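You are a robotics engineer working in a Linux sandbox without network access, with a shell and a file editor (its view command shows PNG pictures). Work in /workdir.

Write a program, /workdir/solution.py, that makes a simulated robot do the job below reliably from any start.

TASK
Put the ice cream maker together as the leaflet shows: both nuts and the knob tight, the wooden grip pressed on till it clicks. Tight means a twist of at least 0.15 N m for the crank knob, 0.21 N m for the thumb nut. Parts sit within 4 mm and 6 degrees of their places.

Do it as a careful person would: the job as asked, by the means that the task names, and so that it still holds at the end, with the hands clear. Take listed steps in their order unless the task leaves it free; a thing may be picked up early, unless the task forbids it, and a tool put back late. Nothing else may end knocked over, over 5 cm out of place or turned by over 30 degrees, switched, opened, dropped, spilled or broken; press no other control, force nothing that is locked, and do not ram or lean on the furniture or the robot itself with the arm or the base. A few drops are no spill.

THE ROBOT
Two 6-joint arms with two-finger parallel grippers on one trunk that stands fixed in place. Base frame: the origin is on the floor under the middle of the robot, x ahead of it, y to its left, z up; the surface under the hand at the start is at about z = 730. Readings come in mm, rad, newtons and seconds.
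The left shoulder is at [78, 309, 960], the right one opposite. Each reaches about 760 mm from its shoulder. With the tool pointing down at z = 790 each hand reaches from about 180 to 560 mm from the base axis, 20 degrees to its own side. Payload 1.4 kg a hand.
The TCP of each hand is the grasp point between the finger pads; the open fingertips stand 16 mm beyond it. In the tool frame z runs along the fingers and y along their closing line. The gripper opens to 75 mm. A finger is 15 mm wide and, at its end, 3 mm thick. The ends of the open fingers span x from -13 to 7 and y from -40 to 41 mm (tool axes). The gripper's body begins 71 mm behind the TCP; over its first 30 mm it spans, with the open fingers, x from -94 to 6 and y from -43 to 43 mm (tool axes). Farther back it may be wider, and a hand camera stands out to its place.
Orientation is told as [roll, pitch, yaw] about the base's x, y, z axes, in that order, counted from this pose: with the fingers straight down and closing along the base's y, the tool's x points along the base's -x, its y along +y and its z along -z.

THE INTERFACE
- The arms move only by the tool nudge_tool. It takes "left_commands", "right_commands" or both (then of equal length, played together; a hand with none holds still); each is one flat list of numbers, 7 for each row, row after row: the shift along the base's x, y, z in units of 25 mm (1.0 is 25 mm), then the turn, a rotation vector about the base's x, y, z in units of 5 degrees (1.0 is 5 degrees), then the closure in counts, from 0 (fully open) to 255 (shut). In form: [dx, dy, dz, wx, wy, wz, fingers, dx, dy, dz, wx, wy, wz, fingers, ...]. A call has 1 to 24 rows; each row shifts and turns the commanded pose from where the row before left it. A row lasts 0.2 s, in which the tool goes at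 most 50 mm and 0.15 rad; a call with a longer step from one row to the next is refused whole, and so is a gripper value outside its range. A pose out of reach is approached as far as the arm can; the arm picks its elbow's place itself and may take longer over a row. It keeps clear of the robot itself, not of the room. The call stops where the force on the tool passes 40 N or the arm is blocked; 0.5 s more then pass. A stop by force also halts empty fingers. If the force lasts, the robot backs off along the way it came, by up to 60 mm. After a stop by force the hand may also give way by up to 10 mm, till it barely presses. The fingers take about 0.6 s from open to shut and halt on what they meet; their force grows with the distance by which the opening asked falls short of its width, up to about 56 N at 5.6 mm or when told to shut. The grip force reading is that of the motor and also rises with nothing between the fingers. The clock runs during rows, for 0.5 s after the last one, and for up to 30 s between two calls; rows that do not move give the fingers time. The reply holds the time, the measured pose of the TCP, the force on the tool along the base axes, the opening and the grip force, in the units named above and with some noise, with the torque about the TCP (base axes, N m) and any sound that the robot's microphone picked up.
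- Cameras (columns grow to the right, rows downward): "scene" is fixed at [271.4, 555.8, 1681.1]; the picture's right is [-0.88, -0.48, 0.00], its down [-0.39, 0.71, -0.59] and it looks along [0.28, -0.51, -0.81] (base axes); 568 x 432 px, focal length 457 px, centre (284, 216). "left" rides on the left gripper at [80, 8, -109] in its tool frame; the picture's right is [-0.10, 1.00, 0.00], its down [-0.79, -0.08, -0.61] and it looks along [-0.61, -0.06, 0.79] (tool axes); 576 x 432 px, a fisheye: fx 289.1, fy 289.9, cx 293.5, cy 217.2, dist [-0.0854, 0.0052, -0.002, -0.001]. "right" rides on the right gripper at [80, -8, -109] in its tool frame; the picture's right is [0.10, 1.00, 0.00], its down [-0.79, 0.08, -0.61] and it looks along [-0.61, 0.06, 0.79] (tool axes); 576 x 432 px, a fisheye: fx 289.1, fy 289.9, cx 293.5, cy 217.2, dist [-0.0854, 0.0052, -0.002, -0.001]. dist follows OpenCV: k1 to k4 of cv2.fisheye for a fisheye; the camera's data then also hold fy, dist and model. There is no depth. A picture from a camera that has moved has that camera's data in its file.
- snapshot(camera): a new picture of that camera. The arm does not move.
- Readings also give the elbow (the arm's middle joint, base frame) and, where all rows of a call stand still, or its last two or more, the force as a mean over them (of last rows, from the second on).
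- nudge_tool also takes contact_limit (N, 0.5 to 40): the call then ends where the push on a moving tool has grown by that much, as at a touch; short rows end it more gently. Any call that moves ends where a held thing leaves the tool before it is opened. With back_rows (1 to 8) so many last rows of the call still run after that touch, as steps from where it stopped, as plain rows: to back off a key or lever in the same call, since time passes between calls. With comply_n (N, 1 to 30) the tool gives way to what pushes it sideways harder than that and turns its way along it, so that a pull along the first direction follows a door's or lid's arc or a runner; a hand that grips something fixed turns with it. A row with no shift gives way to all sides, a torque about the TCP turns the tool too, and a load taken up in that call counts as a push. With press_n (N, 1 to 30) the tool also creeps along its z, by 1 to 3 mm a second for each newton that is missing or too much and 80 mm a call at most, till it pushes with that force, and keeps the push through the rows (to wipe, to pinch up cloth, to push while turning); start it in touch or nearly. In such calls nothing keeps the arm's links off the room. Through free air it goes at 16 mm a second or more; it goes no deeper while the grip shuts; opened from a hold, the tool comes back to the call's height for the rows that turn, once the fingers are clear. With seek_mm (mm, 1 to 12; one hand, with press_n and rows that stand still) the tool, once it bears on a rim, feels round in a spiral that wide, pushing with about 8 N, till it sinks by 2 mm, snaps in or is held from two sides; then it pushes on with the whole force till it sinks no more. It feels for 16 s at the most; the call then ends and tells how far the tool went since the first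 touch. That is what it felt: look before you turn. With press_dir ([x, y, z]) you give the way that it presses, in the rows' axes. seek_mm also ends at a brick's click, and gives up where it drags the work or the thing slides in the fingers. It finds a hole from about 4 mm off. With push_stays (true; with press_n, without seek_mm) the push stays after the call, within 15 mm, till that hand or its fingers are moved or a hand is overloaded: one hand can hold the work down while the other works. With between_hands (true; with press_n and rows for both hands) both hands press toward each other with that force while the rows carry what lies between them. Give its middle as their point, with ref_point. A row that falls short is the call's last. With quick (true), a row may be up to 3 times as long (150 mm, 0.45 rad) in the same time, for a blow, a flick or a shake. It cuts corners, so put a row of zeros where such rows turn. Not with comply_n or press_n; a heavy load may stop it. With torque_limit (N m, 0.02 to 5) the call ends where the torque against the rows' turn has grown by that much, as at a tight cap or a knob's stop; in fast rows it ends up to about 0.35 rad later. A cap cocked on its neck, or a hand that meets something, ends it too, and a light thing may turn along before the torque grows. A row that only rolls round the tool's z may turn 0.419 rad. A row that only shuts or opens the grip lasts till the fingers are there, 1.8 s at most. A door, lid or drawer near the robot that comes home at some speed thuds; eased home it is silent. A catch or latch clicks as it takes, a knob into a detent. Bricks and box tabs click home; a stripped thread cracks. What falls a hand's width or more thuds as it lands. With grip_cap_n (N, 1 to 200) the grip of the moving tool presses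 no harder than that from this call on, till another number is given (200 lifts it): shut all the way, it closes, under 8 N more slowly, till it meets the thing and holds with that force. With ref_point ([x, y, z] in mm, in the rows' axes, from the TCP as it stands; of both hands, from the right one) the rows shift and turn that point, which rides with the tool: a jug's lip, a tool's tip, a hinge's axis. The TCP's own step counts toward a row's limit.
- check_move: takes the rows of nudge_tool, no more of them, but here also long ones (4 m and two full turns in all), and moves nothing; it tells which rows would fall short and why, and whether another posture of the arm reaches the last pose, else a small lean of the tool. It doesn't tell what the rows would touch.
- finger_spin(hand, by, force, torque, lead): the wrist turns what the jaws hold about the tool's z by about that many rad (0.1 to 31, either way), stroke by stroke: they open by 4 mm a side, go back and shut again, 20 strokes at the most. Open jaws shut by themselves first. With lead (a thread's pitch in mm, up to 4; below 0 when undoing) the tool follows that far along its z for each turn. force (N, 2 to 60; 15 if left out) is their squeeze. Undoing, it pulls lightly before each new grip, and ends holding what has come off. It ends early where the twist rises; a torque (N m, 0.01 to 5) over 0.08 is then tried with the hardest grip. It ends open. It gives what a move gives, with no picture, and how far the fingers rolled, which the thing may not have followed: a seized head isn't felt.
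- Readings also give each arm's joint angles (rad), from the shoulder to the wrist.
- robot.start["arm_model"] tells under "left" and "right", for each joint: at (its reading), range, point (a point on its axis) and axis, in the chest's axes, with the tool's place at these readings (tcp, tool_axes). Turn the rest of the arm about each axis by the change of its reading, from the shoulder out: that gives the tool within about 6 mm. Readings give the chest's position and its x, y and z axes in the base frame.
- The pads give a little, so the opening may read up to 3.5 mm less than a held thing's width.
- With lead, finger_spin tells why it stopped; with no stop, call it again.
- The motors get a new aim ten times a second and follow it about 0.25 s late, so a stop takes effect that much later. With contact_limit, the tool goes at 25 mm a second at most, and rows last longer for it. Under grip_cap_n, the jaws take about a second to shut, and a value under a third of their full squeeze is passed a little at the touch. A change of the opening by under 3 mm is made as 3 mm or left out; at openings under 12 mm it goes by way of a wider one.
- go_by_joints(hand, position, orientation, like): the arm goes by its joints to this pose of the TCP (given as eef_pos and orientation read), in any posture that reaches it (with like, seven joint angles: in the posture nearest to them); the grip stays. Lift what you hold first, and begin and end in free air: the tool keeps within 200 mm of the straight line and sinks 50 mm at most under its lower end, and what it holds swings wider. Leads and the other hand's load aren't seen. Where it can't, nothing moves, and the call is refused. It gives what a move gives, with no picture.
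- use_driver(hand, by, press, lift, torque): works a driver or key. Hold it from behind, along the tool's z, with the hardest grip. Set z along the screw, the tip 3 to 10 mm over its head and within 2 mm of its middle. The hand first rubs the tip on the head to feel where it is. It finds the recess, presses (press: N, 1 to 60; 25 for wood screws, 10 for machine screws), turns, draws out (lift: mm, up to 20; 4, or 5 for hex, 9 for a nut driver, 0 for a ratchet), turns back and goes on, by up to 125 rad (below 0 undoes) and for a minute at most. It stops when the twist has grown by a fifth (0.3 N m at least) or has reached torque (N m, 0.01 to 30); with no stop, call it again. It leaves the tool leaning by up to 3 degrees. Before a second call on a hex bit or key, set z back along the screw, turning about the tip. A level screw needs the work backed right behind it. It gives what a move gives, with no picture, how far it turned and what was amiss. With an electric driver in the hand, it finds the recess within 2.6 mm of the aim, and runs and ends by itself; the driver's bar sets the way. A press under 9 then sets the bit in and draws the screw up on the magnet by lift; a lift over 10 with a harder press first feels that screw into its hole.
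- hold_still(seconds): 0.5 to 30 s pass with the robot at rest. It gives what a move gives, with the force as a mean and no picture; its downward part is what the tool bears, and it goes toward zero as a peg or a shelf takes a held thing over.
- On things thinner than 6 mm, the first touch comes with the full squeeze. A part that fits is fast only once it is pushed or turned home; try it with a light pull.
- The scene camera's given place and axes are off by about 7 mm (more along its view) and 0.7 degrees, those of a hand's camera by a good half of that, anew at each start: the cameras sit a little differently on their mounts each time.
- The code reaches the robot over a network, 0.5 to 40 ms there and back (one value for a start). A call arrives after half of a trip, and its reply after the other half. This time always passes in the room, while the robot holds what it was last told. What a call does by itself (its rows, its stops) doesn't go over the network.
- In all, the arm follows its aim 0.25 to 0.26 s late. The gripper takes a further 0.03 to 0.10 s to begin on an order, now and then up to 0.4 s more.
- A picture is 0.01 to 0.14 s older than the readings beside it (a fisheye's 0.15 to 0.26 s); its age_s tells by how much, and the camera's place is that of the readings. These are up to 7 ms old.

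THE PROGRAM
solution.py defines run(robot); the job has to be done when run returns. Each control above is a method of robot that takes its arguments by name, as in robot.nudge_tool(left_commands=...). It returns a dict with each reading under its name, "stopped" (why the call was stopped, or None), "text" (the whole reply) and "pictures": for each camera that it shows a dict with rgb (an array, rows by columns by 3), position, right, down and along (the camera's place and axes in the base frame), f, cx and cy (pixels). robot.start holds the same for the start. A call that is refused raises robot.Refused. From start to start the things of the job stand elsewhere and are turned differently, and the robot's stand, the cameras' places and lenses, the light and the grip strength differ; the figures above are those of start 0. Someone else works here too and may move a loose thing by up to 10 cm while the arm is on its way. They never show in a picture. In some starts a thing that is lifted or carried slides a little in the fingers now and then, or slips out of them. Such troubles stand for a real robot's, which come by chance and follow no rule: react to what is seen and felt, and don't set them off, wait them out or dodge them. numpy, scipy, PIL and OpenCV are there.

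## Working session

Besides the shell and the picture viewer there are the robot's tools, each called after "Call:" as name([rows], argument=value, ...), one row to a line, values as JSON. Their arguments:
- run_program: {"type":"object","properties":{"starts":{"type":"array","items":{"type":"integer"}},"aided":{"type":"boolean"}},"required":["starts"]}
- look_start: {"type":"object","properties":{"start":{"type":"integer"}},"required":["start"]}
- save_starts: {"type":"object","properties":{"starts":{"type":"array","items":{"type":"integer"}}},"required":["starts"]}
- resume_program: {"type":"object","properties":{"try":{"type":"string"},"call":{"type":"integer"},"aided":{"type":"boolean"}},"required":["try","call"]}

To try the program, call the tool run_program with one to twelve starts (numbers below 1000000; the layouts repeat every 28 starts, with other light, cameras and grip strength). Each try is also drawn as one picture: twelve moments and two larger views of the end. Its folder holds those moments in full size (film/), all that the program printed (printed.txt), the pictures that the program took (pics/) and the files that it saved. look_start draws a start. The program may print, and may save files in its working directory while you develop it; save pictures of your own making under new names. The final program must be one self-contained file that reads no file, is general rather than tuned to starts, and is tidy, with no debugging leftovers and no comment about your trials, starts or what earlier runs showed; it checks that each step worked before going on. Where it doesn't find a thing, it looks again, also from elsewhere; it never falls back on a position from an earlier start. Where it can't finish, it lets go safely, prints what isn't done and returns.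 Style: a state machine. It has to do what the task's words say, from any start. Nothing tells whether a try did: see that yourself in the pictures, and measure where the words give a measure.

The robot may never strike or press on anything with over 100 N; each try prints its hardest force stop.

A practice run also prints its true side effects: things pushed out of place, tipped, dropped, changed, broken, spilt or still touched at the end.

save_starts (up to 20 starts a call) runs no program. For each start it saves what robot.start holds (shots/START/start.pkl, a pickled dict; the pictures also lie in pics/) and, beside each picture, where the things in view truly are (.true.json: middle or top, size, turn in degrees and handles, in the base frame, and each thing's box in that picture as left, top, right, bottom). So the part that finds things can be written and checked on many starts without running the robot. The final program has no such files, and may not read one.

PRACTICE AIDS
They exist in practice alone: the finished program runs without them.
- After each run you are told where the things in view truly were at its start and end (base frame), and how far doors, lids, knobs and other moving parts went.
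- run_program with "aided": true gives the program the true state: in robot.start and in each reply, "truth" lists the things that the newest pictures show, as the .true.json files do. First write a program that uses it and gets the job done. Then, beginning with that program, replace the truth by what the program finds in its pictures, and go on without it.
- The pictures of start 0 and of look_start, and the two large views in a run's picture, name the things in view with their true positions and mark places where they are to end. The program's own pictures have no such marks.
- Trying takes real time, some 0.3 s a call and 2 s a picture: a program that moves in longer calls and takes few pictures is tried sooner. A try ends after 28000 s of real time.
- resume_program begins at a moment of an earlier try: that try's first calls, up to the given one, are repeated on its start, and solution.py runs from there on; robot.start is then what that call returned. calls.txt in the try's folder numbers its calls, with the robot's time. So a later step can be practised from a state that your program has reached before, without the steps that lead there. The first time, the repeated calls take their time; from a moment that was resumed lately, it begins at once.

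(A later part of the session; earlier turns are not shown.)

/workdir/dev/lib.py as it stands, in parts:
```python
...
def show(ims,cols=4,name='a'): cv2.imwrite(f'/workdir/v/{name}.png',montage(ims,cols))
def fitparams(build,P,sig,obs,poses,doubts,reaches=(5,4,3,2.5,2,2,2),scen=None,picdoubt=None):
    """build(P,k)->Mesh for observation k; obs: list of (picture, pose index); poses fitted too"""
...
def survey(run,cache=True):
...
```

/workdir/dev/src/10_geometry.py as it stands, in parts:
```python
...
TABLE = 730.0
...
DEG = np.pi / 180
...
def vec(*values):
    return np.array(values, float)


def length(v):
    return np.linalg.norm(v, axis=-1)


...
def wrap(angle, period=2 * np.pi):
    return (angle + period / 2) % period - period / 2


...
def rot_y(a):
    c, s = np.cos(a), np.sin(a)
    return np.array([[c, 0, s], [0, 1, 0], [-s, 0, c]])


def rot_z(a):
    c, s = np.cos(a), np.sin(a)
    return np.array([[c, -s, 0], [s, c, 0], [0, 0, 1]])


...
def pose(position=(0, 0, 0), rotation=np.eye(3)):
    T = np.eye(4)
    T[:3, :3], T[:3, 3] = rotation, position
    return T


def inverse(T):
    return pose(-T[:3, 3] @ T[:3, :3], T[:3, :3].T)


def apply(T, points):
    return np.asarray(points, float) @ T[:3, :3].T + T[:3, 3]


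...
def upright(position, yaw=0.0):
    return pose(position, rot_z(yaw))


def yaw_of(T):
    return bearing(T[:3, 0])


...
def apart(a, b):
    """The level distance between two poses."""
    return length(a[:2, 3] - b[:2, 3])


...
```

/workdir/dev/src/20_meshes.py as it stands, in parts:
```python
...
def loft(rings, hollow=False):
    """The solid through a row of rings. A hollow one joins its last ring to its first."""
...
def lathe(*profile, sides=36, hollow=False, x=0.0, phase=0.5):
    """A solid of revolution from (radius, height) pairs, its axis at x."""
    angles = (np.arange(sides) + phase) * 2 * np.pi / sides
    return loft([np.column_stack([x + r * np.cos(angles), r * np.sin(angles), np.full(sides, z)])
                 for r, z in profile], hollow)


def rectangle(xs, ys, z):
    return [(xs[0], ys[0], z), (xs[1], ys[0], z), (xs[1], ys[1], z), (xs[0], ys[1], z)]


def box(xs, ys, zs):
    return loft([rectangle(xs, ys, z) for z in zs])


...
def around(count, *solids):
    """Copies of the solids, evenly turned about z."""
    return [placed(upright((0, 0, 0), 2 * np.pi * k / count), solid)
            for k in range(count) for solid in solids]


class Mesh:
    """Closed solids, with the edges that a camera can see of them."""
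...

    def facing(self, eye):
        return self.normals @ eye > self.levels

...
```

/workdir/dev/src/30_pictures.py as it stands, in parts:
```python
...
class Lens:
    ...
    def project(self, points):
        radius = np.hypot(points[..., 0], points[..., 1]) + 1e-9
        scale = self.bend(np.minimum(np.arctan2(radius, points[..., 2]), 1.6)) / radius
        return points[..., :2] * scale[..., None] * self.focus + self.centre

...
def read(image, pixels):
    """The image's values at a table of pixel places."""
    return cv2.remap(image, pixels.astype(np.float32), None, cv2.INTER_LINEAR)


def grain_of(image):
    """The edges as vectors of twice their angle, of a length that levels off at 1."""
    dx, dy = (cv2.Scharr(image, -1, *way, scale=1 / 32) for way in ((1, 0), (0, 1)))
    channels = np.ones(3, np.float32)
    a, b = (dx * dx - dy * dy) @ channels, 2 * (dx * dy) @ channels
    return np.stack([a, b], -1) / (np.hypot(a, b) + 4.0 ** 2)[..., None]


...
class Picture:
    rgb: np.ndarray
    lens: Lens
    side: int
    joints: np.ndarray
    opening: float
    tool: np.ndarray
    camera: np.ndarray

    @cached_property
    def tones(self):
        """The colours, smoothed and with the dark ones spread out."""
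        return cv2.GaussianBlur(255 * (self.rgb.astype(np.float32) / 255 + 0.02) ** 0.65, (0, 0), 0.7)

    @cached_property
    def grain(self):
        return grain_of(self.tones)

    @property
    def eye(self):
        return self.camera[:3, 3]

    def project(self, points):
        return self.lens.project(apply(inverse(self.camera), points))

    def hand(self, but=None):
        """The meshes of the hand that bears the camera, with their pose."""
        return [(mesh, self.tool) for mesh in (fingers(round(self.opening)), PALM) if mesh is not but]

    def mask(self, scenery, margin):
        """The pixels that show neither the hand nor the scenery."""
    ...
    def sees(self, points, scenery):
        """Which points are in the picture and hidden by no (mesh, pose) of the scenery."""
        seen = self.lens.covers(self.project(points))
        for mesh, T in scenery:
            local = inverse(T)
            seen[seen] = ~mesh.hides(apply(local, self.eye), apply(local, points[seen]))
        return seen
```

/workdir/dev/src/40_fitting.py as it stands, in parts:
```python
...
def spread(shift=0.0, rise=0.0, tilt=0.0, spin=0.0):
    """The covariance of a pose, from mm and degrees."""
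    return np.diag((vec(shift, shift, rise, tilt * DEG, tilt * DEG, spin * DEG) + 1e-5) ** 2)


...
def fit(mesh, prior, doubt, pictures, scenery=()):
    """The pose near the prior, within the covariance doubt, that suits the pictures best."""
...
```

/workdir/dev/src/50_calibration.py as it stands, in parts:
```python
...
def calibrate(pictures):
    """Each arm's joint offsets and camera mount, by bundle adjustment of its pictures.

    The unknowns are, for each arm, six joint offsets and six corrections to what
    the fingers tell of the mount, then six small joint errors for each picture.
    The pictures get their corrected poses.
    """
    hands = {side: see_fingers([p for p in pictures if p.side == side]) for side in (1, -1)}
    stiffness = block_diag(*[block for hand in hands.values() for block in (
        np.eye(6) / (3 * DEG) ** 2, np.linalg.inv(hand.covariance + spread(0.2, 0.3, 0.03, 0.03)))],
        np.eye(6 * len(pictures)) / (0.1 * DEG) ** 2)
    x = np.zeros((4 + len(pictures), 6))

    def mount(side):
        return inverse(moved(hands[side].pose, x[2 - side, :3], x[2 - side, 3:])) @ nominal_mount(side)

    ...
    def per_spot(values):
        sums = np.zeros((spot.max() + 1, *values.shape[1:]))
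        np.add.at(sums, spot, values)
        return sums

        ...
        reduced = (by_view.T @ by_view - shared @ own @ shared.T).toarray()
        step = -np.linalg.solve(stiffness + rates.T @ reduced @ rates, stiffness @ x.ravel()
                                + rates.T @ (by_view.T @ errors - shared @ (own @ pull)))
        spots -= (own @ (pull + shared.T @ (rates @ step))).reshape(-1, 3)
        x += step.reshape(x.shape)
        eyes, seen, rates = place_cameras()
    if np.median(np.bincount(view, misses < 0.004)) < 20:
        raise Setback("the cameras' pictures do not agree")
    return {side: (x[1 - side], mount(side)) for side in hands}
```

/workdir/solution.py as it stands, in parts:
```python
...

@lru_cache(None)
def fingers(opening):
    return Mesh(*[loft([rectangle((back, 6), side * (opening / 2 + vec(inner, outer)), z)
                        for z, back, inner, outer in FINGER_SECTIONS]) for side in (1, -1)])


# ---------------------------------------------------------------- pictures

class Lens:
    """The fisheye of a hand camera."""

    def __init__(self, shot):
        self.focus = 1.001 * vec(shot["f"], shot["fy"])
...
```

View /workdir/v/a.png

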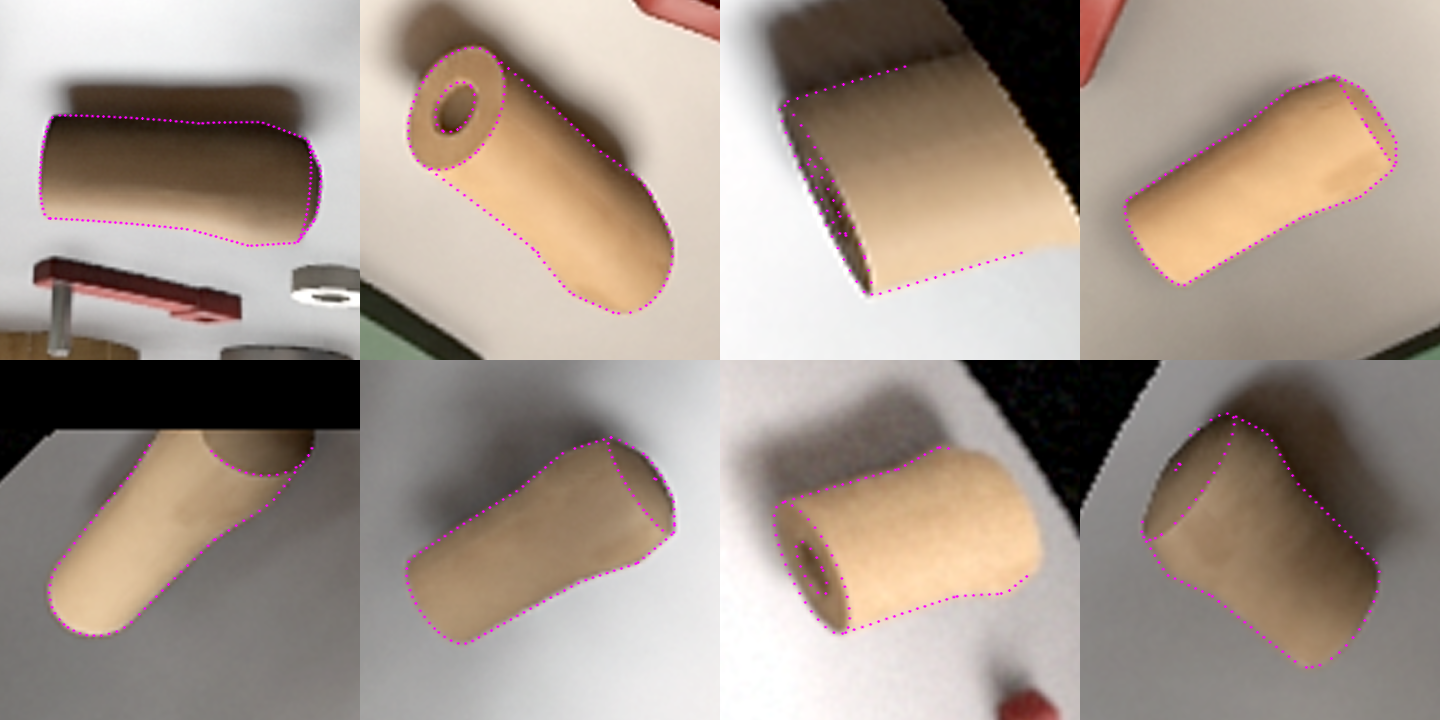

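```bash
cd /workdir/dev; python3 - <<'E'
s=open('src/20_meshes.py').read()
s=s.replace('''    def facing(self, eye):''','''    @lru_cache(None)
    def skin(self, step):
        """Points on the surface, about step apart."""
        points = []
        for a, b, c in self.corners[self.real]:
            count = int(max(length(b - a), length(c - a)) / step * 1.5) + 1
            u, v = np.nonzero(np.tri(count + 1)[::-1])
            points.append(a + (np.outer(u, b - a) + np.outer(v, c - a)) / count)
        points = np.vstack(points)
        return points[np.unique((points / step).round(), axis=0, return_index=True)[1]]

    def facing(self, eye):''')
open('src/20_meshes.py','w').write(s)
s=open('src/50_calibration.py').read()
s=s.replace('''    return {side: (x[1 - side], mount(side)) for side in hands}''','''    agreeing = (misses < 0.003)[:, None]
    sure = (per_spot(agreeing)[:, 0] >= 3) & (length(per_spot(agreeing * seen)) < 0.985 * per_spot(agreeing)[:, 0])
    return {side: (x[1 - side], mount(side)) for side in hands}, spots[sure]''')
s=s.replace("The pictures get their corrected poses.","The pictures get their corrected poses. The spots of the room are returned too.")
open('src/50_calibration.py','w').write(s)
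E
cat > src/25_shapes.py <<'E'


# ------------------------------------------------------------------ shapes

FINGER_SECTIONS = [(15.7, -5.8, 0, 2.85), (-10.7, -29.5, 0.9, 7.45),
                   (-49.2, -62, 3.25, 23.4), (-66, -90, 4, 23.5)]
PALM = Mesh(box((-94, 7), (-62, 62), (-80, -58)), box((-72, -14), (-30, 30), (-150, -80)))


@lru_cache(None)
def fingers(opening):
    return Mesh(*[loft([rectangle((back, 6), side * (opening / 2 + vec(inner, outer)), z)
                        for z, back, inner, outer in FINGER_SECTIONS]) for side in (1, -1)])


def ring(*profile, **options):
    return lathe(*profile, hollow=True, **options)


def square(half, z):
    return rectangle((-half, half), (-half, half), z)


@dataclass(eq=False)
class Shape:
    """A kind of part, with its underside at z = 0.

    It looks the same after a turn by period, or after any turn if that is 0.
    It is searched for by its outline at the height level, and by its tint
    against the table: redness, blueness and brightness. On the table it lies
    in the pose rest.
    """
    name: str
    mesh: Mesh
    period: float
    level: float
    tint: tuple
    rest: np.ndarray = field(default_factory=pose)


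STUD_X, CRANK_PIN_X = 108.0, 72.3

TUB = Shape("tub", Mesh(
    ring((85.1, 0), (95, 149.3), (83.2, 149.3), (73.8, 11.2), (73.8, 0), sides=18, phase=0),
    ring((66.4, 11.2), (66.4, 33.2), (61, 33.2), (51.1, 19), (51.1, 11.2), sides=24),
    lathe((74, 0), (74, 11), sides=18, phase=0),
    *around(2, loft([rectangle((93.6, x), (-17.35, 17.35), z)
                     for x, z in ((100.6, 128.4), (100.6, 171.7), (123.8, 171.7), (123.8, 180))]),
            lathe((3.6, 180), (3.6, 201), sides=12, x=STUD_X))), np.pi, 149, (0.3, -0.5, -0.3))
CAN = Shape("can", Mesh(lathe((50, 0), (50, 145), (47.9, 145), (47.9, 2))), 0, 145, (0, 0, -0.3))
DASHER = Shape("dasher", Mesh(
    lathe((9.6, 0), (9.6, 14.3), (6.8, 14.3), (6.8, 202.4), sides=20),
    loft([square(4.4, 202.4), square(4.4, 211.8), square(3.2, 215)]),
    lathe((2.7, 215), (2.7, 224), sides=12),
    *around(4, box((6, 44.1), (-2.6, 2.6), (0, 5.3)), box((6, 44.1), (-2.6, 2.6), (105.2, 110.1))),
    *around(2, box((32.6, 44.1), (-2.55, 2.55), (5.3, 105.2)),
            box((-1.2, 1.2), (20.1, 29.85), (5.3, 105.2)))), np.pi, 110, (0, 0, -0.3))
LID = Shape("lid", Mesh(ring((54, 0), (54, 11.8), (16, 11.8), (16, 28), (7.5, 28), (7.5, 0))),
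            0, 13, (0, 0, 0))
FRAME = Shape("top frame", Mesh(
    ring((17.9, 9.4), (17.9, 24.5), (15, 27.7), (7.7, 27.7), (7.7, 9.4), sides=24),
    box((-123.9, 123.9), (-17.9, 17.9), (0, 9.4)),
    *around(2, loft([rectangle((17.5, x), (-2.8, 2.8), z) for x, z in ((80, 9.4), (17.6, 21.3))]),
            lathe((4.65, 9.3), (4.65, 9.5), sides=16, x=STUD_X))), np.pi, 9, (-0.4, 0, -0.5))
NUT = Shape("thumb nut", Mesh(ring((7.9, 0), (7.9, 5.2), (13.86, 5.2), (13.86, 14), (3.9, 14), (3.9, 0),
                                   sides=24)), 0, 13, (0.1, -0.6, -0.3))
BUSHING = Shape("bushing", Mesh(ring((15.04, 0), (15.04, 8.9), (7.2, 8.9), (7.2, 0), sides=24)),
                0, 9, (0, 0, 0.2))
CRANK = Shape("crank", Mesh(
    loft([square(11.45, 0), square(11.45, 11), square(4.8, 11), square(4.8, 0)], hollow=True),
    box((11.45, 81.6), (-7.5, 7.5), (0, 8.7)),
    lathe((3.9, 8.7), (3.9, 34.2), (2.6, 35.5), sides=12, x=CRANK_PIN_X)), 2 * np.pi, 9, (0.6, 0, -0.5))
KNOB = Shape("knob", Mesh(lathe((11.8, 0), (11.8, 14), (7.9, 19), sides=24)), 0, 13, (0, 0, -1))
GRIP = Shape("wooden grip", Mesh(lathe((4.5, 28), (4.5, 0), (11, 0), (11, 28), (13, 40), (11, 49), (6.5, 52),
                                       sides=24)), 2 * np.pi, 13, (0.2, -0.3, -0.1),
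             pose((-26, 0, 11), rot_y(87 * DEG)))
TABLE_TOP = Shape("table", Mesh(box((-350, 350), (-600, 600), (-3, 0))), np.pi, 0, (0, 0, 0))
E
sed -i 's/    else:\n        res=calibrate/XX/' lib.py; rm -f /workdir/runs/012*/cal.pkl
cat > t.py <<'E'
from lib import *
ims=[]
for run in ['012_start0','012_start4','012_start9','012_start14']:
    P,truth,(res,spots)=survey(run); r=3
    xs=np.arange(1100,0,-r); ys=np.arange(900,-800,-r); X=np.stack(np.broadcast_arrays(xs[:,None],ys[None],726.-0.017*(xs[:,None]-450)),-1)
    S=0;W=0
    for p in P:
        u=p.project(X); m=read(p.mask([],4).astype(np.float32),u)*(length(X-p.eye)/400)**-4; S=S+read(p.rgb.astype(np.float32),u)*m[...,None]; W=W+m
    im=(S/(W[...,None]+1e-6))[:,:,::-1].astype(np.uint8).copy()
    for s in spots:
        if s[2]>745: cv2.circle(im,(int((900-s[1])/r),int((1100-s[0])/r)),2,(255,0,255) if s[2]<1020 else (0,255,255),-1)
    ims.append(im); print(len(spots))
show(ims,2)
E
python3 t.py
```

```text
204
228
257
263
```

View /workdir/v/a.png

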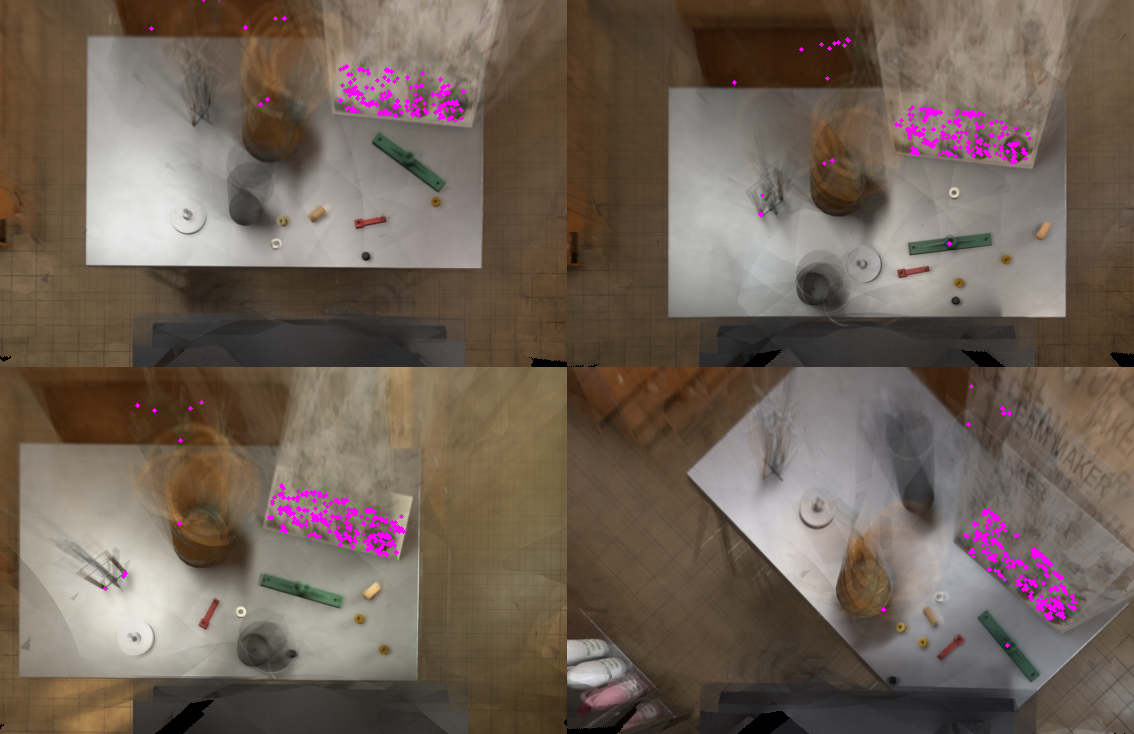

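```bash
cd /workdir/dev; cat > src/55_finding.py <<'E'


# ----------------------------------------------------------------- finding

def lying(shape, T):
    """The shape's pose on the table at the place and turn of the level pose T."""
    return upright((*T[:2, 3], TABLE), yaw_of(T)) @ shape.rest


def middle_of(shape, T):
    return apply(T, (shape.mesh.vertices.min(0) + shape.mesh.vertices.max(0)) / 2)


def views_of(shape, T, pictures, scenery, most):
    """The nearest pictures that show a good share of the shape."""
    points = apply(T, shape.mesh.vertices[::len(shape.mesh.vertices) // 20 + 1])
    near = sorted(pictures, key=lambda picture: length(picture.eye - middle_of(shape, T)))
    good = (picture for picture in near if picture.sees(points, [*scenery, *picture.hand()]).mean() > 0.5)
    return list(itertools.islice(good, most))


class Overview:
    """Pictures laid onto level planes over a patch of the room, and merged."""

    def __init__(self, pictures, scenery, low, high, step=1.6):
        self.pictures, self.low, self.step = pictures, vec(*low), step
        self.size = 8 * np.ceil((vec(*high) - low) / step / 8).astype(int)
        self.masks = [picture.mask(scenery, 3) for picture in pictures]

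    @lru_cache(3)
    def layer(self, level):
        """The edges, the tints and the weight of the pictures at this height over the table."""
        cells = np.stack(np.meshgrid(*map(np.arange, self.size // 8)), -1) * 8 + 3.5
        points = np.dstack([self.low + cells * self.step, np.full(cells.shape[:2], TABLE + level)])
        sums = np.zeros((*self.size[::-1], 6), np.float32)
        for picture, mask in zip(self.pictures, self.masks):
            distance = length(points - picture.eye)
            weight = (picture.eye[2] - TABLE - level) / distance * (400 / distance) ** 2
            pixels, weight = (cv2.resize(table.astype(np.float32), self.size)
                              for table in (picture.project(points), np.maximum(weight, 0)))
            weight *= read(mask, pixels)
            layers = np.dstack([grain_of(read(picture.tones, pixels)), read(picture.tints, pixels),
                                np.ones_like(weight)])
            sums += layers * weight[..., None]
        return sums[..., :2] / (sums[..., 5:] + 0.05), sums[..., 2:5] / (sums[..., 5:] + 1e-6)

    def footprint(self, shape, yaw):
        """The shape from above, down to its level."""
        corners = apply(upright((0, 0, 0), yaw) @ shape.rest, shape.mesh.corners)
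        upward = shape.mesh.normals @ shape.rest[2, :3] > 0.1
        half = int(length(corners[..., :2]).max() / self.step) + 4
        image = np.zeros((3 * (2 * half + 1),) * 2, np.uint8)
        for face in corners[upward & (corners[..., 2].max(1) > shape.level - 3)]:
            cv2.fillPoly(image, [np.int32((3 * (face[:, :2] / self.step + half) + 1).round())], 255)
        return cv2.resize(image, None, fx=1 / 3, fy=1 / 3, interpolation=cv2.INTER_AREA) / np.float32(255)

    def candidates(self, shape, count):
        """The poses at which the edges and the tint suit the shape best."""
        grain, tints = self.layer(shape.level)
        planes = cv2.split(cv2.GaussianBlur(grain, (0, 0), 1.0))
        suits = np.exp(-0.5 * length((tints - shape.tint) / TINT_SPREAD) ** 2).astype(np.float32)
        radius = length(apply(shape.rest, shape.mesh.vertices)[:, :2]).max()
        yaws = np.arange(0, shape.period + 1e-6, min(3 * self.step / radius, 0.2))
        best, best_yaw = np.zeros((2, *suits.shape), np.float32)
        for yaw in yaws:
            footprint = self.footprint(shape, yaw)
            edges = grain_of(cv2.merge([10 * footprint] * 3))
            score = sum(cv2.filter2D(plane, -1, edge / length(edges).sum(), borderType=cv2.BORDER_CONSTANT)
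                        for plane, edge in zip(planes, cv2.split(edges)))
            score *= 0.2 + cv2.filter2D(suits, -1, footprint / footprint.sum())
            best_yaw[score > best] = yaw
            best = np.maximum(best, score)
        for _ in range(count):
            row, column = np.unravel_index(best.argmax(), best.shape)
            yield best[row, column], upright((*self.low + vec(column, row) * self.step, TABLE), best_yaw[row, column])
            cv2.circle(best, (int(column), int(row)), int(15 / self.step) + 2, -1, -1)
TINT_SPREAD = vec(0.2, 0.25, 0.8)
E
python3 - <<'E'
s=open('src/30_pictures.py').read()
s=s.replace('''    @property
    def eye(self):''','''    @cached_property
    def tints(self):
        """Redness, blueness and brightness against the bright, grey table top."""
        red, green, blue = cv2.split(np.log(self.tones))
        tints = np.dstack([red - green, blue - green, green]) / 0.65
        sample = tints[::4, ::4].reshape(-1, 3)
        grey = sample[(length(sample[:, :2]) < 0.25) & (sample[:, 2] > np.percentile(sample[:, 2], 65))]
        return tints - np.median(grey if len(grey) else sample, 0)

    @property
    def eye(self):''')
open('src/30_pictures.py','w').write(s)
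E
cat > t.py <<'E'
from lib import *
NAMES={'wooden tub':TUB,'cream can':CAN,'dasher':DASHER,'can lid':LID,'top frame':FRAME,'thumb nut':NUT,'white bushing':BUSHING,'crank':CRANK,'crank knob':KNOB,'wooden grip':GRIP}
ims=[]
for run in ['012_start0','012_start4','012_start9','012_start14']:
    P,truth,(res,spots)=survey(run); print(run)
    G=pose((450,0,TABLE),rot_y(-1*DEG))@pose((-450,0,-726))
    for p in P: p.tool,p.camera=G@p.tool,G@p.camera
    t0=time.time(); O=Overview(P,[],(130,-680),(950,780)); 
    for n,s in NAMES.items():
        t0=time.time(); C=list(O.candidates(s,4)); tr=[vec(*t['centre'][:2]) for t in truth if t['name']==n]
        ok=[min(length(T[:2,3]-c) for c in tr)<(70 if s is CRANK else 40) for _,T in C]
        T=C[int(np.argmax(ok))][1]; fp=O.footprint(s,yaw_of(T)); c,r=((T[:2,3]-O.low)/O.step).round().astype(int); h=len(fp)//2
        tint=(O.layer(s.level)[1][r-h:r+h+1,c-h:c+h+1]*fp[...,None]).sum((0,1))/fp.sum() if c>h else 0
        print('  %-14s %.1fs'%(n,time.time()-t0),' '.join('%.3f%s'%(a,'*' if o else ' ') for (a,_),o in zip(C,ok)),tint)
E
python3 t.py
```

```text
012_start0
  wooden tub     4.2s 0.549* 0.250* 0.238* 0.229* [ 0.22 -0.43 -0.37]
  cream can      0.5s 0.727* 0.186  0.185  0.165  [ 0.04 -0.04 -0.5 ]
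  dasher         1.7s 0.446* 0.306  0.225* 0.214  [ 0.01 -0.01 -0.35]
  can lid        0.5s 0.465* 0.271  0.230  0.226  [0.   0.   0.11]
  top frame      4.0s 0.600* 0.458* 0.440* 0.392  [-0.39 -0.19 -0.63]
  thumb nut      0.1s 0.612* 0.482* 0.155  0.148  [ 0.18 -0.6  -0.32]
  white bushing  0.1s 0.827* 0.354  0.339  0.226  [ 0.01 -0.05  0.26]
  crank          6.6s 0.627* 0.434* 0.303* 0.296* [ 0.67 -0.04 -0.8 ]
  crank knob     0.1s 0.758* 0.384  0.360  0.341  [ 0.01  0.01 -0.97]
  wooden grip    1.8s 0.690* 0.282* 0.264  0.244  [ 0.19 -0.28 -0.1 ]
012_start4
  wooden tub     4.0s 0.521* 0.200* 0.188* 0.180* [ 0.23 -0.42 -0.43]
  cream can      0.5s 0.766* 0.227* 0.219  0.192  [ 0.01 -0.   -0.5 ]
  dasher         1.7s 0.459* 0.264  0.256  0.224  [ 0.   -0.   -0.26]
  can lid        0.5s 0.522* 0.223  0.219  0.213  [ 0.01  0.01 -0.14]
  top frame      4.0s 0.704* 0.548* 0.534* 0.479* [-0.3  -0.14 -0.56]
  thumb nut      0.1s 0.532* 0.526* 0.172  0.169  [ 0.23 -0.75 -0.36]
  white bushing  0.1s 0.892* 0.350  0.251  0.246  [ 0.01 -0.04  0.26]
  crank          6.8s 0.682* 0.481* 0.355* 0.353* [ 0.56 -0.02 -0.72]
  crank knob     0.1s 0.832* 0.406  0.341  0.260  [ 0.01  0.02 -1.05]
  wooden grip    1.9s 0.734* 0.235  0.217  0.216* [ 0.19 -0.26 -0.06]
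012_start9
  wooden tub     4.1s 0.499* 0.205* 0.204* 0.190* [ 0.26 -0.48 -0.5 ]
  cream can      0.5s 0.849* 0.246* 0.225* 0.192  [ 0.01 -0.   -0.44]
  dasher         1.7s 0.503* 0.262* 0.252  0.244  [ 0.   -0.01 -0.35]
  can lid        0.5s 0.621* 0.236  0.203  0.201  [-0.01  0.03  0.17]
  top frame      4.0s 0.638* 0.499* 0.492* 0.430  [-0.33 -0.18 -0.5 ]
  thumb nut      0.1s 0.571* 0.515* 0.178  0.173  [ 0.2  -0.72 -0.26]
  white bushing  0.1s 0.917* 0.353  0.260  0.255  [-0.01 -0.04  0.34]
  crank          6.8s 0.659* 0.489* 0.317* 0.295* [ 0.64 -0.04 -0.84]
  crank knob     0.1s 0.452* 0.409  0.296  0.266  [ 0.   -0.   -0.98]
  wooden grip    1.9s 0.697* 0.268  0.248  0.245  [ 0.15 -0.28  0.17]
012_start14
  wooden tub     4.3s 0.377* 0.176* 0.161* 0.155* [ 0.22 -0.4  -0.15]
  cream can      0.5s 0.629* 0.257* 0.228  0.190  [ 0.01 -0.01 -0.48]
  dasher         1.8s 0.382* 0.313  0.303  0.283  [ 0.   -0.01 -0.29]
  can lid        0.5s 0.391* 0.223  0.221  0.214  [ 0.06 -0.1   0.01]
  top frame      4.4s 0.773* 0.590  0.573* 0.488* [-0.37 -0.15 -0.57]
  thumb nut      0.1s 0.495* 0.477* 0.167  0.149  [ 0.23 -0.78 -0.25]
  white bushing  0.1s 0.741* 0.279  0.216  0.214  [ 0.01 -0.06  0.36]
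  crank          7.2s 0.554* 0.409* 0.283* 0.271* [ 0.7  -0.02 -0.83]
  crank knob     0.1s 0.592* 0.336  0.262  0.232  [ 0.03  0.   -1.5 ]
  wooden grip    1.9s 0.686* 0.396* 0.247  0.242  [ 0.18 -0.28 -0.07]
```

```bash
cd /workdir/dev; python3 - <<'E'
s=open('src/25_shapes.py').read()
s=s.replace("np.pi, 149, (0.3, -0.5, -0.3))","np.pi, 180, (-0.3, -0.15, -0.6))").replace("0, 145, (0, 0, -0.3))","0, 145, (0, 0, -0.5))").replace("np.pi, 9, (-0.4, 0, -0.5))","np.pi, 9, (-0.35, -0.15, -0.6))")
s=s.replace("0, 13, (0.1, -0.6, -0.3))","0, 13, (0.2, -0.7, -0.3))").replace("0, 9, (0, 0, 0.2))","0, 9, (0, -0.05, 0.3))").replace("(0.6, 0, -0.5))","(0.65, 0, -0.8))").replace("(0, 0, -1))","(0, 0, -1.3))")
open('src/25_shapes.py','w').write(s)
s=open('src/55_finding.py').read()
s=s.replace("TINT_SPREAD = vec(0.2, 0.25, 0.8)\n","").replace("/ TINT_SPREAD)","/ (0.2, 0.25, 0.7))").replace("step=1.6","step=2.0").replace("min(3 * self.step / radius, 0.2)","min(3 * self.step / radius, 0.25)")
s+='''
    def find(self, shape, scenery, doubt, taken=()):
        """The best fit of the shape here, away from the places taken. None if nothing fits."""
        best, best_merit = None, 0
        for score, T in self.candidates(shape, 6):
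            if score < best_merit or score < 0.1:
                break
            if any(length(T[:2, 3] - place[:2]) < 20 for place in taken):
                continue
            views = views_of(shape, T @ shape.rest, self.pictures, scenery, 6)
            for turn in (0, np.pi) if shape is GRIP else (0, np.pi / 2) if shape is DASHER else (0,):
                result = fit(shape.mesh, T @ pose(rotation=rot_z(turn)) @ shape.rest, doubt, views, scenery)
                if result.support > 0.3 and score * result.support > best_merit:
                    best, best_merit = result, score * result.support
        return best
'''
open('src/55_finding.py','w').write(s)
E
cat > t.py <<'E'
from lib import *
NAMES={'wooden tub':TUB,'cream can':CAN,'dasher':DASHER,'can lid':LID,'top frame':FRAME,'thumb nut':NUT,'thumb nut2':NUT,'white bushing':BUSHING,'crank':CRANK,'crank knob':KNOB,'wooden grip':GRIP}
for run in ['012_start0','012_start4','012_start9','012_start14']:
    P,truth,(res,spots)=survey(run); print(run); t0=time.time()
    O=Overview(P,[],(-150,-900),(1400,1100),6)
    sc,T=next(O.candidates(TABLE_TOP,1)); print(sc,T[:3,3],yaw_of(T)/DEG,time.time()-t0)
    r=fit(TABLE_TOP.mesh,T,spread(5,5,1,0.5),P)
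    Pm,po=fitparams(lambda p:Mesh(box((-p['a'],p['a']),(-p['b'],p['b']),(-p['t'],0))),dict(a=350,b=600,t=3),dict(a=10,b=10,t=3),[(p,0) for p in P],[r.pose],[spread(5,5,1,0.5)],reaches=(8,6,5,4,3,2,2))
    print('table',r.support,r.pose[:3,3],r.pose[:3,2]/DEG,po[0][:3,3],po[0][:3,2]/DEG,time.time()-t0); T=po[0]
    G=upright((*T[:2,3],TABLE),yaw_of(T))@inverse(T)
    for p in P: p.tool,p.camera=G@p.tool,G@p.camera
    O=Overview(P,[],(130,-680),(950,780)); scen=[]; A=[];B=[];out=[]
    for n,s in NAMES.items():
        r=O.find(s,scen,spread(2.5,2,0.3,4),[T[:3,3] for m,T in scen])
        if r is None: print(n,'MISSING'); continue
        scen.append((s.mesh,r.pose)); L=r.pose@inverse(s.rest); c=apply(L,(35,0,0)) if s is CRANK else L[:3,3]
        t=min((t for t in truth if t['name']==n.strip('2')),key=lambda t:length(c[:2]-t['centre'][:2])); A.append(c[:2]); B.append(t['centre'][:2]); out.append((n,r.support,L[2,3]-TABLE,L[:2,2]/DEG,(yaw_of(L)-t['yaw']*DEG),s))
    A,B=np.array(A),np.array(B); a,b=[(X-X.mean(0))@[1,1j] for X in (A,B)]; k=(b*a.conj()).sum()/(abs(a)**2).sum(); e=a*k-b
    print('scale %.4f'%abs(k),'%.1fs'%(time.time()-t0))
    for (n,su,z,ti,y,s),ei in zip(out,e): print('  %-14s %.2f z %.1f'%(n,su,z),ti,'xy %.1f'%abs(ei),'yaw %.1f'%(wrap(y+np.angle(k),s.period)/DEG) if s.period else '')
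E
python3 t.py
```

```text
012_start0
0.3328558 [648.  42. 730.] 0.0 2.766947031021118
support 0.71 a=345.47(0.30) b=596.48(0.11) t=0.33(0.31)
table 0.6235728065328617 [651.84  49.56 716.07] [ 1.27  0.05 57.28] [647.1   46.48 718.67] [ 0.83 -0.08 57.29] 3.551788806915283
scale 1.0037 17.4s
  wooden tub     0.59 z 1.2 [0.31 0.12] xy 0.4 yaw 0.2
  cream can      0.49 z 1.7 [-0.08  0.12] xy 1.6 
  dasher         0.50 z -0.2 [0.16 0.15] xy 0.2 yaw -0.4
  can lid        0.51 z 1.7 [-0.07 -0.16] xy 0.5 
  top frame      0.60 z 0.7 [ 0.4  -0.08] xy 0.8 yaw -0.4
  thumb nut      0.66 z 3.8 [ 0.02 -0.04] xy 1.2 
  thumb nut2     0.64 z 0.9 [0.03 0.  ] xy 0.5 
  white bushing  0.69 z 4.6 [0.03 0.01] xy 0.6 
  crank          0.62 z 0.9 [0.16 0.08] xy 1.2 yaw 0.3
  crank knob     0.74 z 1.8 [-0.06 -0.02] xy 0.5 
  wooden grip    0.57 z 2.6 [-0.01  0.02] xy 0.7 yaw 179.4
012_start4
0.36689246 [498.   0. 730.] 0.0 2.782604932785034
support 0.57 a=347.21(0.20) b=598.39(0.10) t=2.98(3.00)
table 0.5334888894828941 [498.47   0.69 718.99] [ 1.28  0.07 57.28] [496.69   0.86 721.31] [ 1.13  0.08 57.28] 3.465757131576538
scale 1.0000 17.4s
  wooden tub     0.64 z 1.7 [-0.09  0.04] xy 0.6 yaw 0.3
  cream can      0.53 z -0.1 [-0.1  0.1] xy 0.4 
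  dasher         0.51 z 0.2 [ 0.   -0.12] xy 0.7 yaw -0.3
  can lid        0.59 z 1.1 [-0.23 -0.24] xy 0.4 
  top frame      0.64 z 1.2 [0.52 0.08] xy 0.2 yaw -0.1
  thumb nut      0.69 z -0.4 [-0.03  0.03] xy 0.7 
  thumb nut2     0.71 z 0.3 [0.   0.01] xy 0.5 
  white bushing  0.71 z 1.4 [0.01 0.01] xy 0.3 
  crank          0.52 z 1.7 [0.09 0.07] xy 0.9 yaw 0.3
  crank knob     0.65 z 0.9 [-0.01  0.01] xy 0.6 
  wooden grip    0.66 z -0.0 [-0.05  0.03] xy 1.1 yaw -179.2
012_start9
0.48492545 [516. 240. 730.] 0.0 2.7948508262634277
support 0.58 a=347.65(0.25) b=599.07(0.21) t=1.31(0.54)
table 0.5496914668733222 [515.81 243.77 724.49] [ 0.84 -0.04 57.29] [513.33 242.73 725.61] [ 0.51 -0.09 57.29] 3.491337299346924
scale 0.9987 17.2s
  wooden tub     0.67 z 1.7 [-0.17  0.14] xy 0.4 yaw 0.3
  cream can      0.58 z 0.5 [-0.23  0.18] xy 0.4 
  dasher         0.50 z 0.4 [-0.08  0.02] xy 0.2 yaw 0.1
  can lid        0.57 z 0.0 [-0.14 -0.34] xy 0.3 
  top frame      0.63 z 1.8 [ 0.31 -0.04] xy 0.4 yaw -0.1
  thumb nut      0.67 z 1.1 [ 0.   -0.01] xy 0.8 
  thumb nut2     0.68 z 0.5 [-0.03  0.03] xy 0.0 
  white bushing  0.68 z 0.9 [ 0.02 -0.01] xy 0.4 
  crank          0.55 z 1.8 [0.15 0.1 ] xy 0.4 yaw -0.3
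  crank knob     0.64 z 2.1 [0.01 0.  ] xy 0.3 
  wooden grip    0.69 z 1.8 [-0.03  0.04] xy 0.5 yaw -179.2
012_start14
0.37197098 [ 582. -126.  730.] 135.11011419723863 2.70265793800354
support 0.64 a=346.12(0.19) b=597.91(0.20) t=0.32(0.26)
table 0.5727766521866754 [ 589.62 -123.8   724.76] [ 0.77 -0.15 57.29] [ 586.41 -121.19  726.92] [ 0.47  0.16 57.29] 3.3408780097961426
scale 1.0008 16.7s
  wooden tub     0.58 z 2.6 [ 0.21 -0.19] xy 0.7 yaw 0.3
  cream can      0.56 z -1.1 [0.82 0.27] xy 0.9 
  dasher         0.49 z 1.0 [ 0.26 -0.11] xy 0.2 yaw 0.0
  can lid        0.60 z 1.7 [ 0.07 -0.09] xy 0.5 
  top frame      0.69 z 0.8 [ 0.09 -0.32] xy 0.8 yaw 0.3
  thumb nut      0.67 z 2.3 [0.02 0.  ] xy 0.6 
  thumb nut2     0.63 z 1.8 [0.02 0.02] xy 0.5 
  white bushing  0.63 z 0.6 [ 0.06 -0.01] xy 0.4 
  crank          0.52 z 0.9 [ 0.09 -0.08] xy 0.7 yaw -0.1
  crank knob     0.59 z 2.9 [ 0.01 -0.01] xy 0.7 
  wooden grip    0.61 z 1.5 [0.01 0.  ] xy 0.6 yaw -179.7
```

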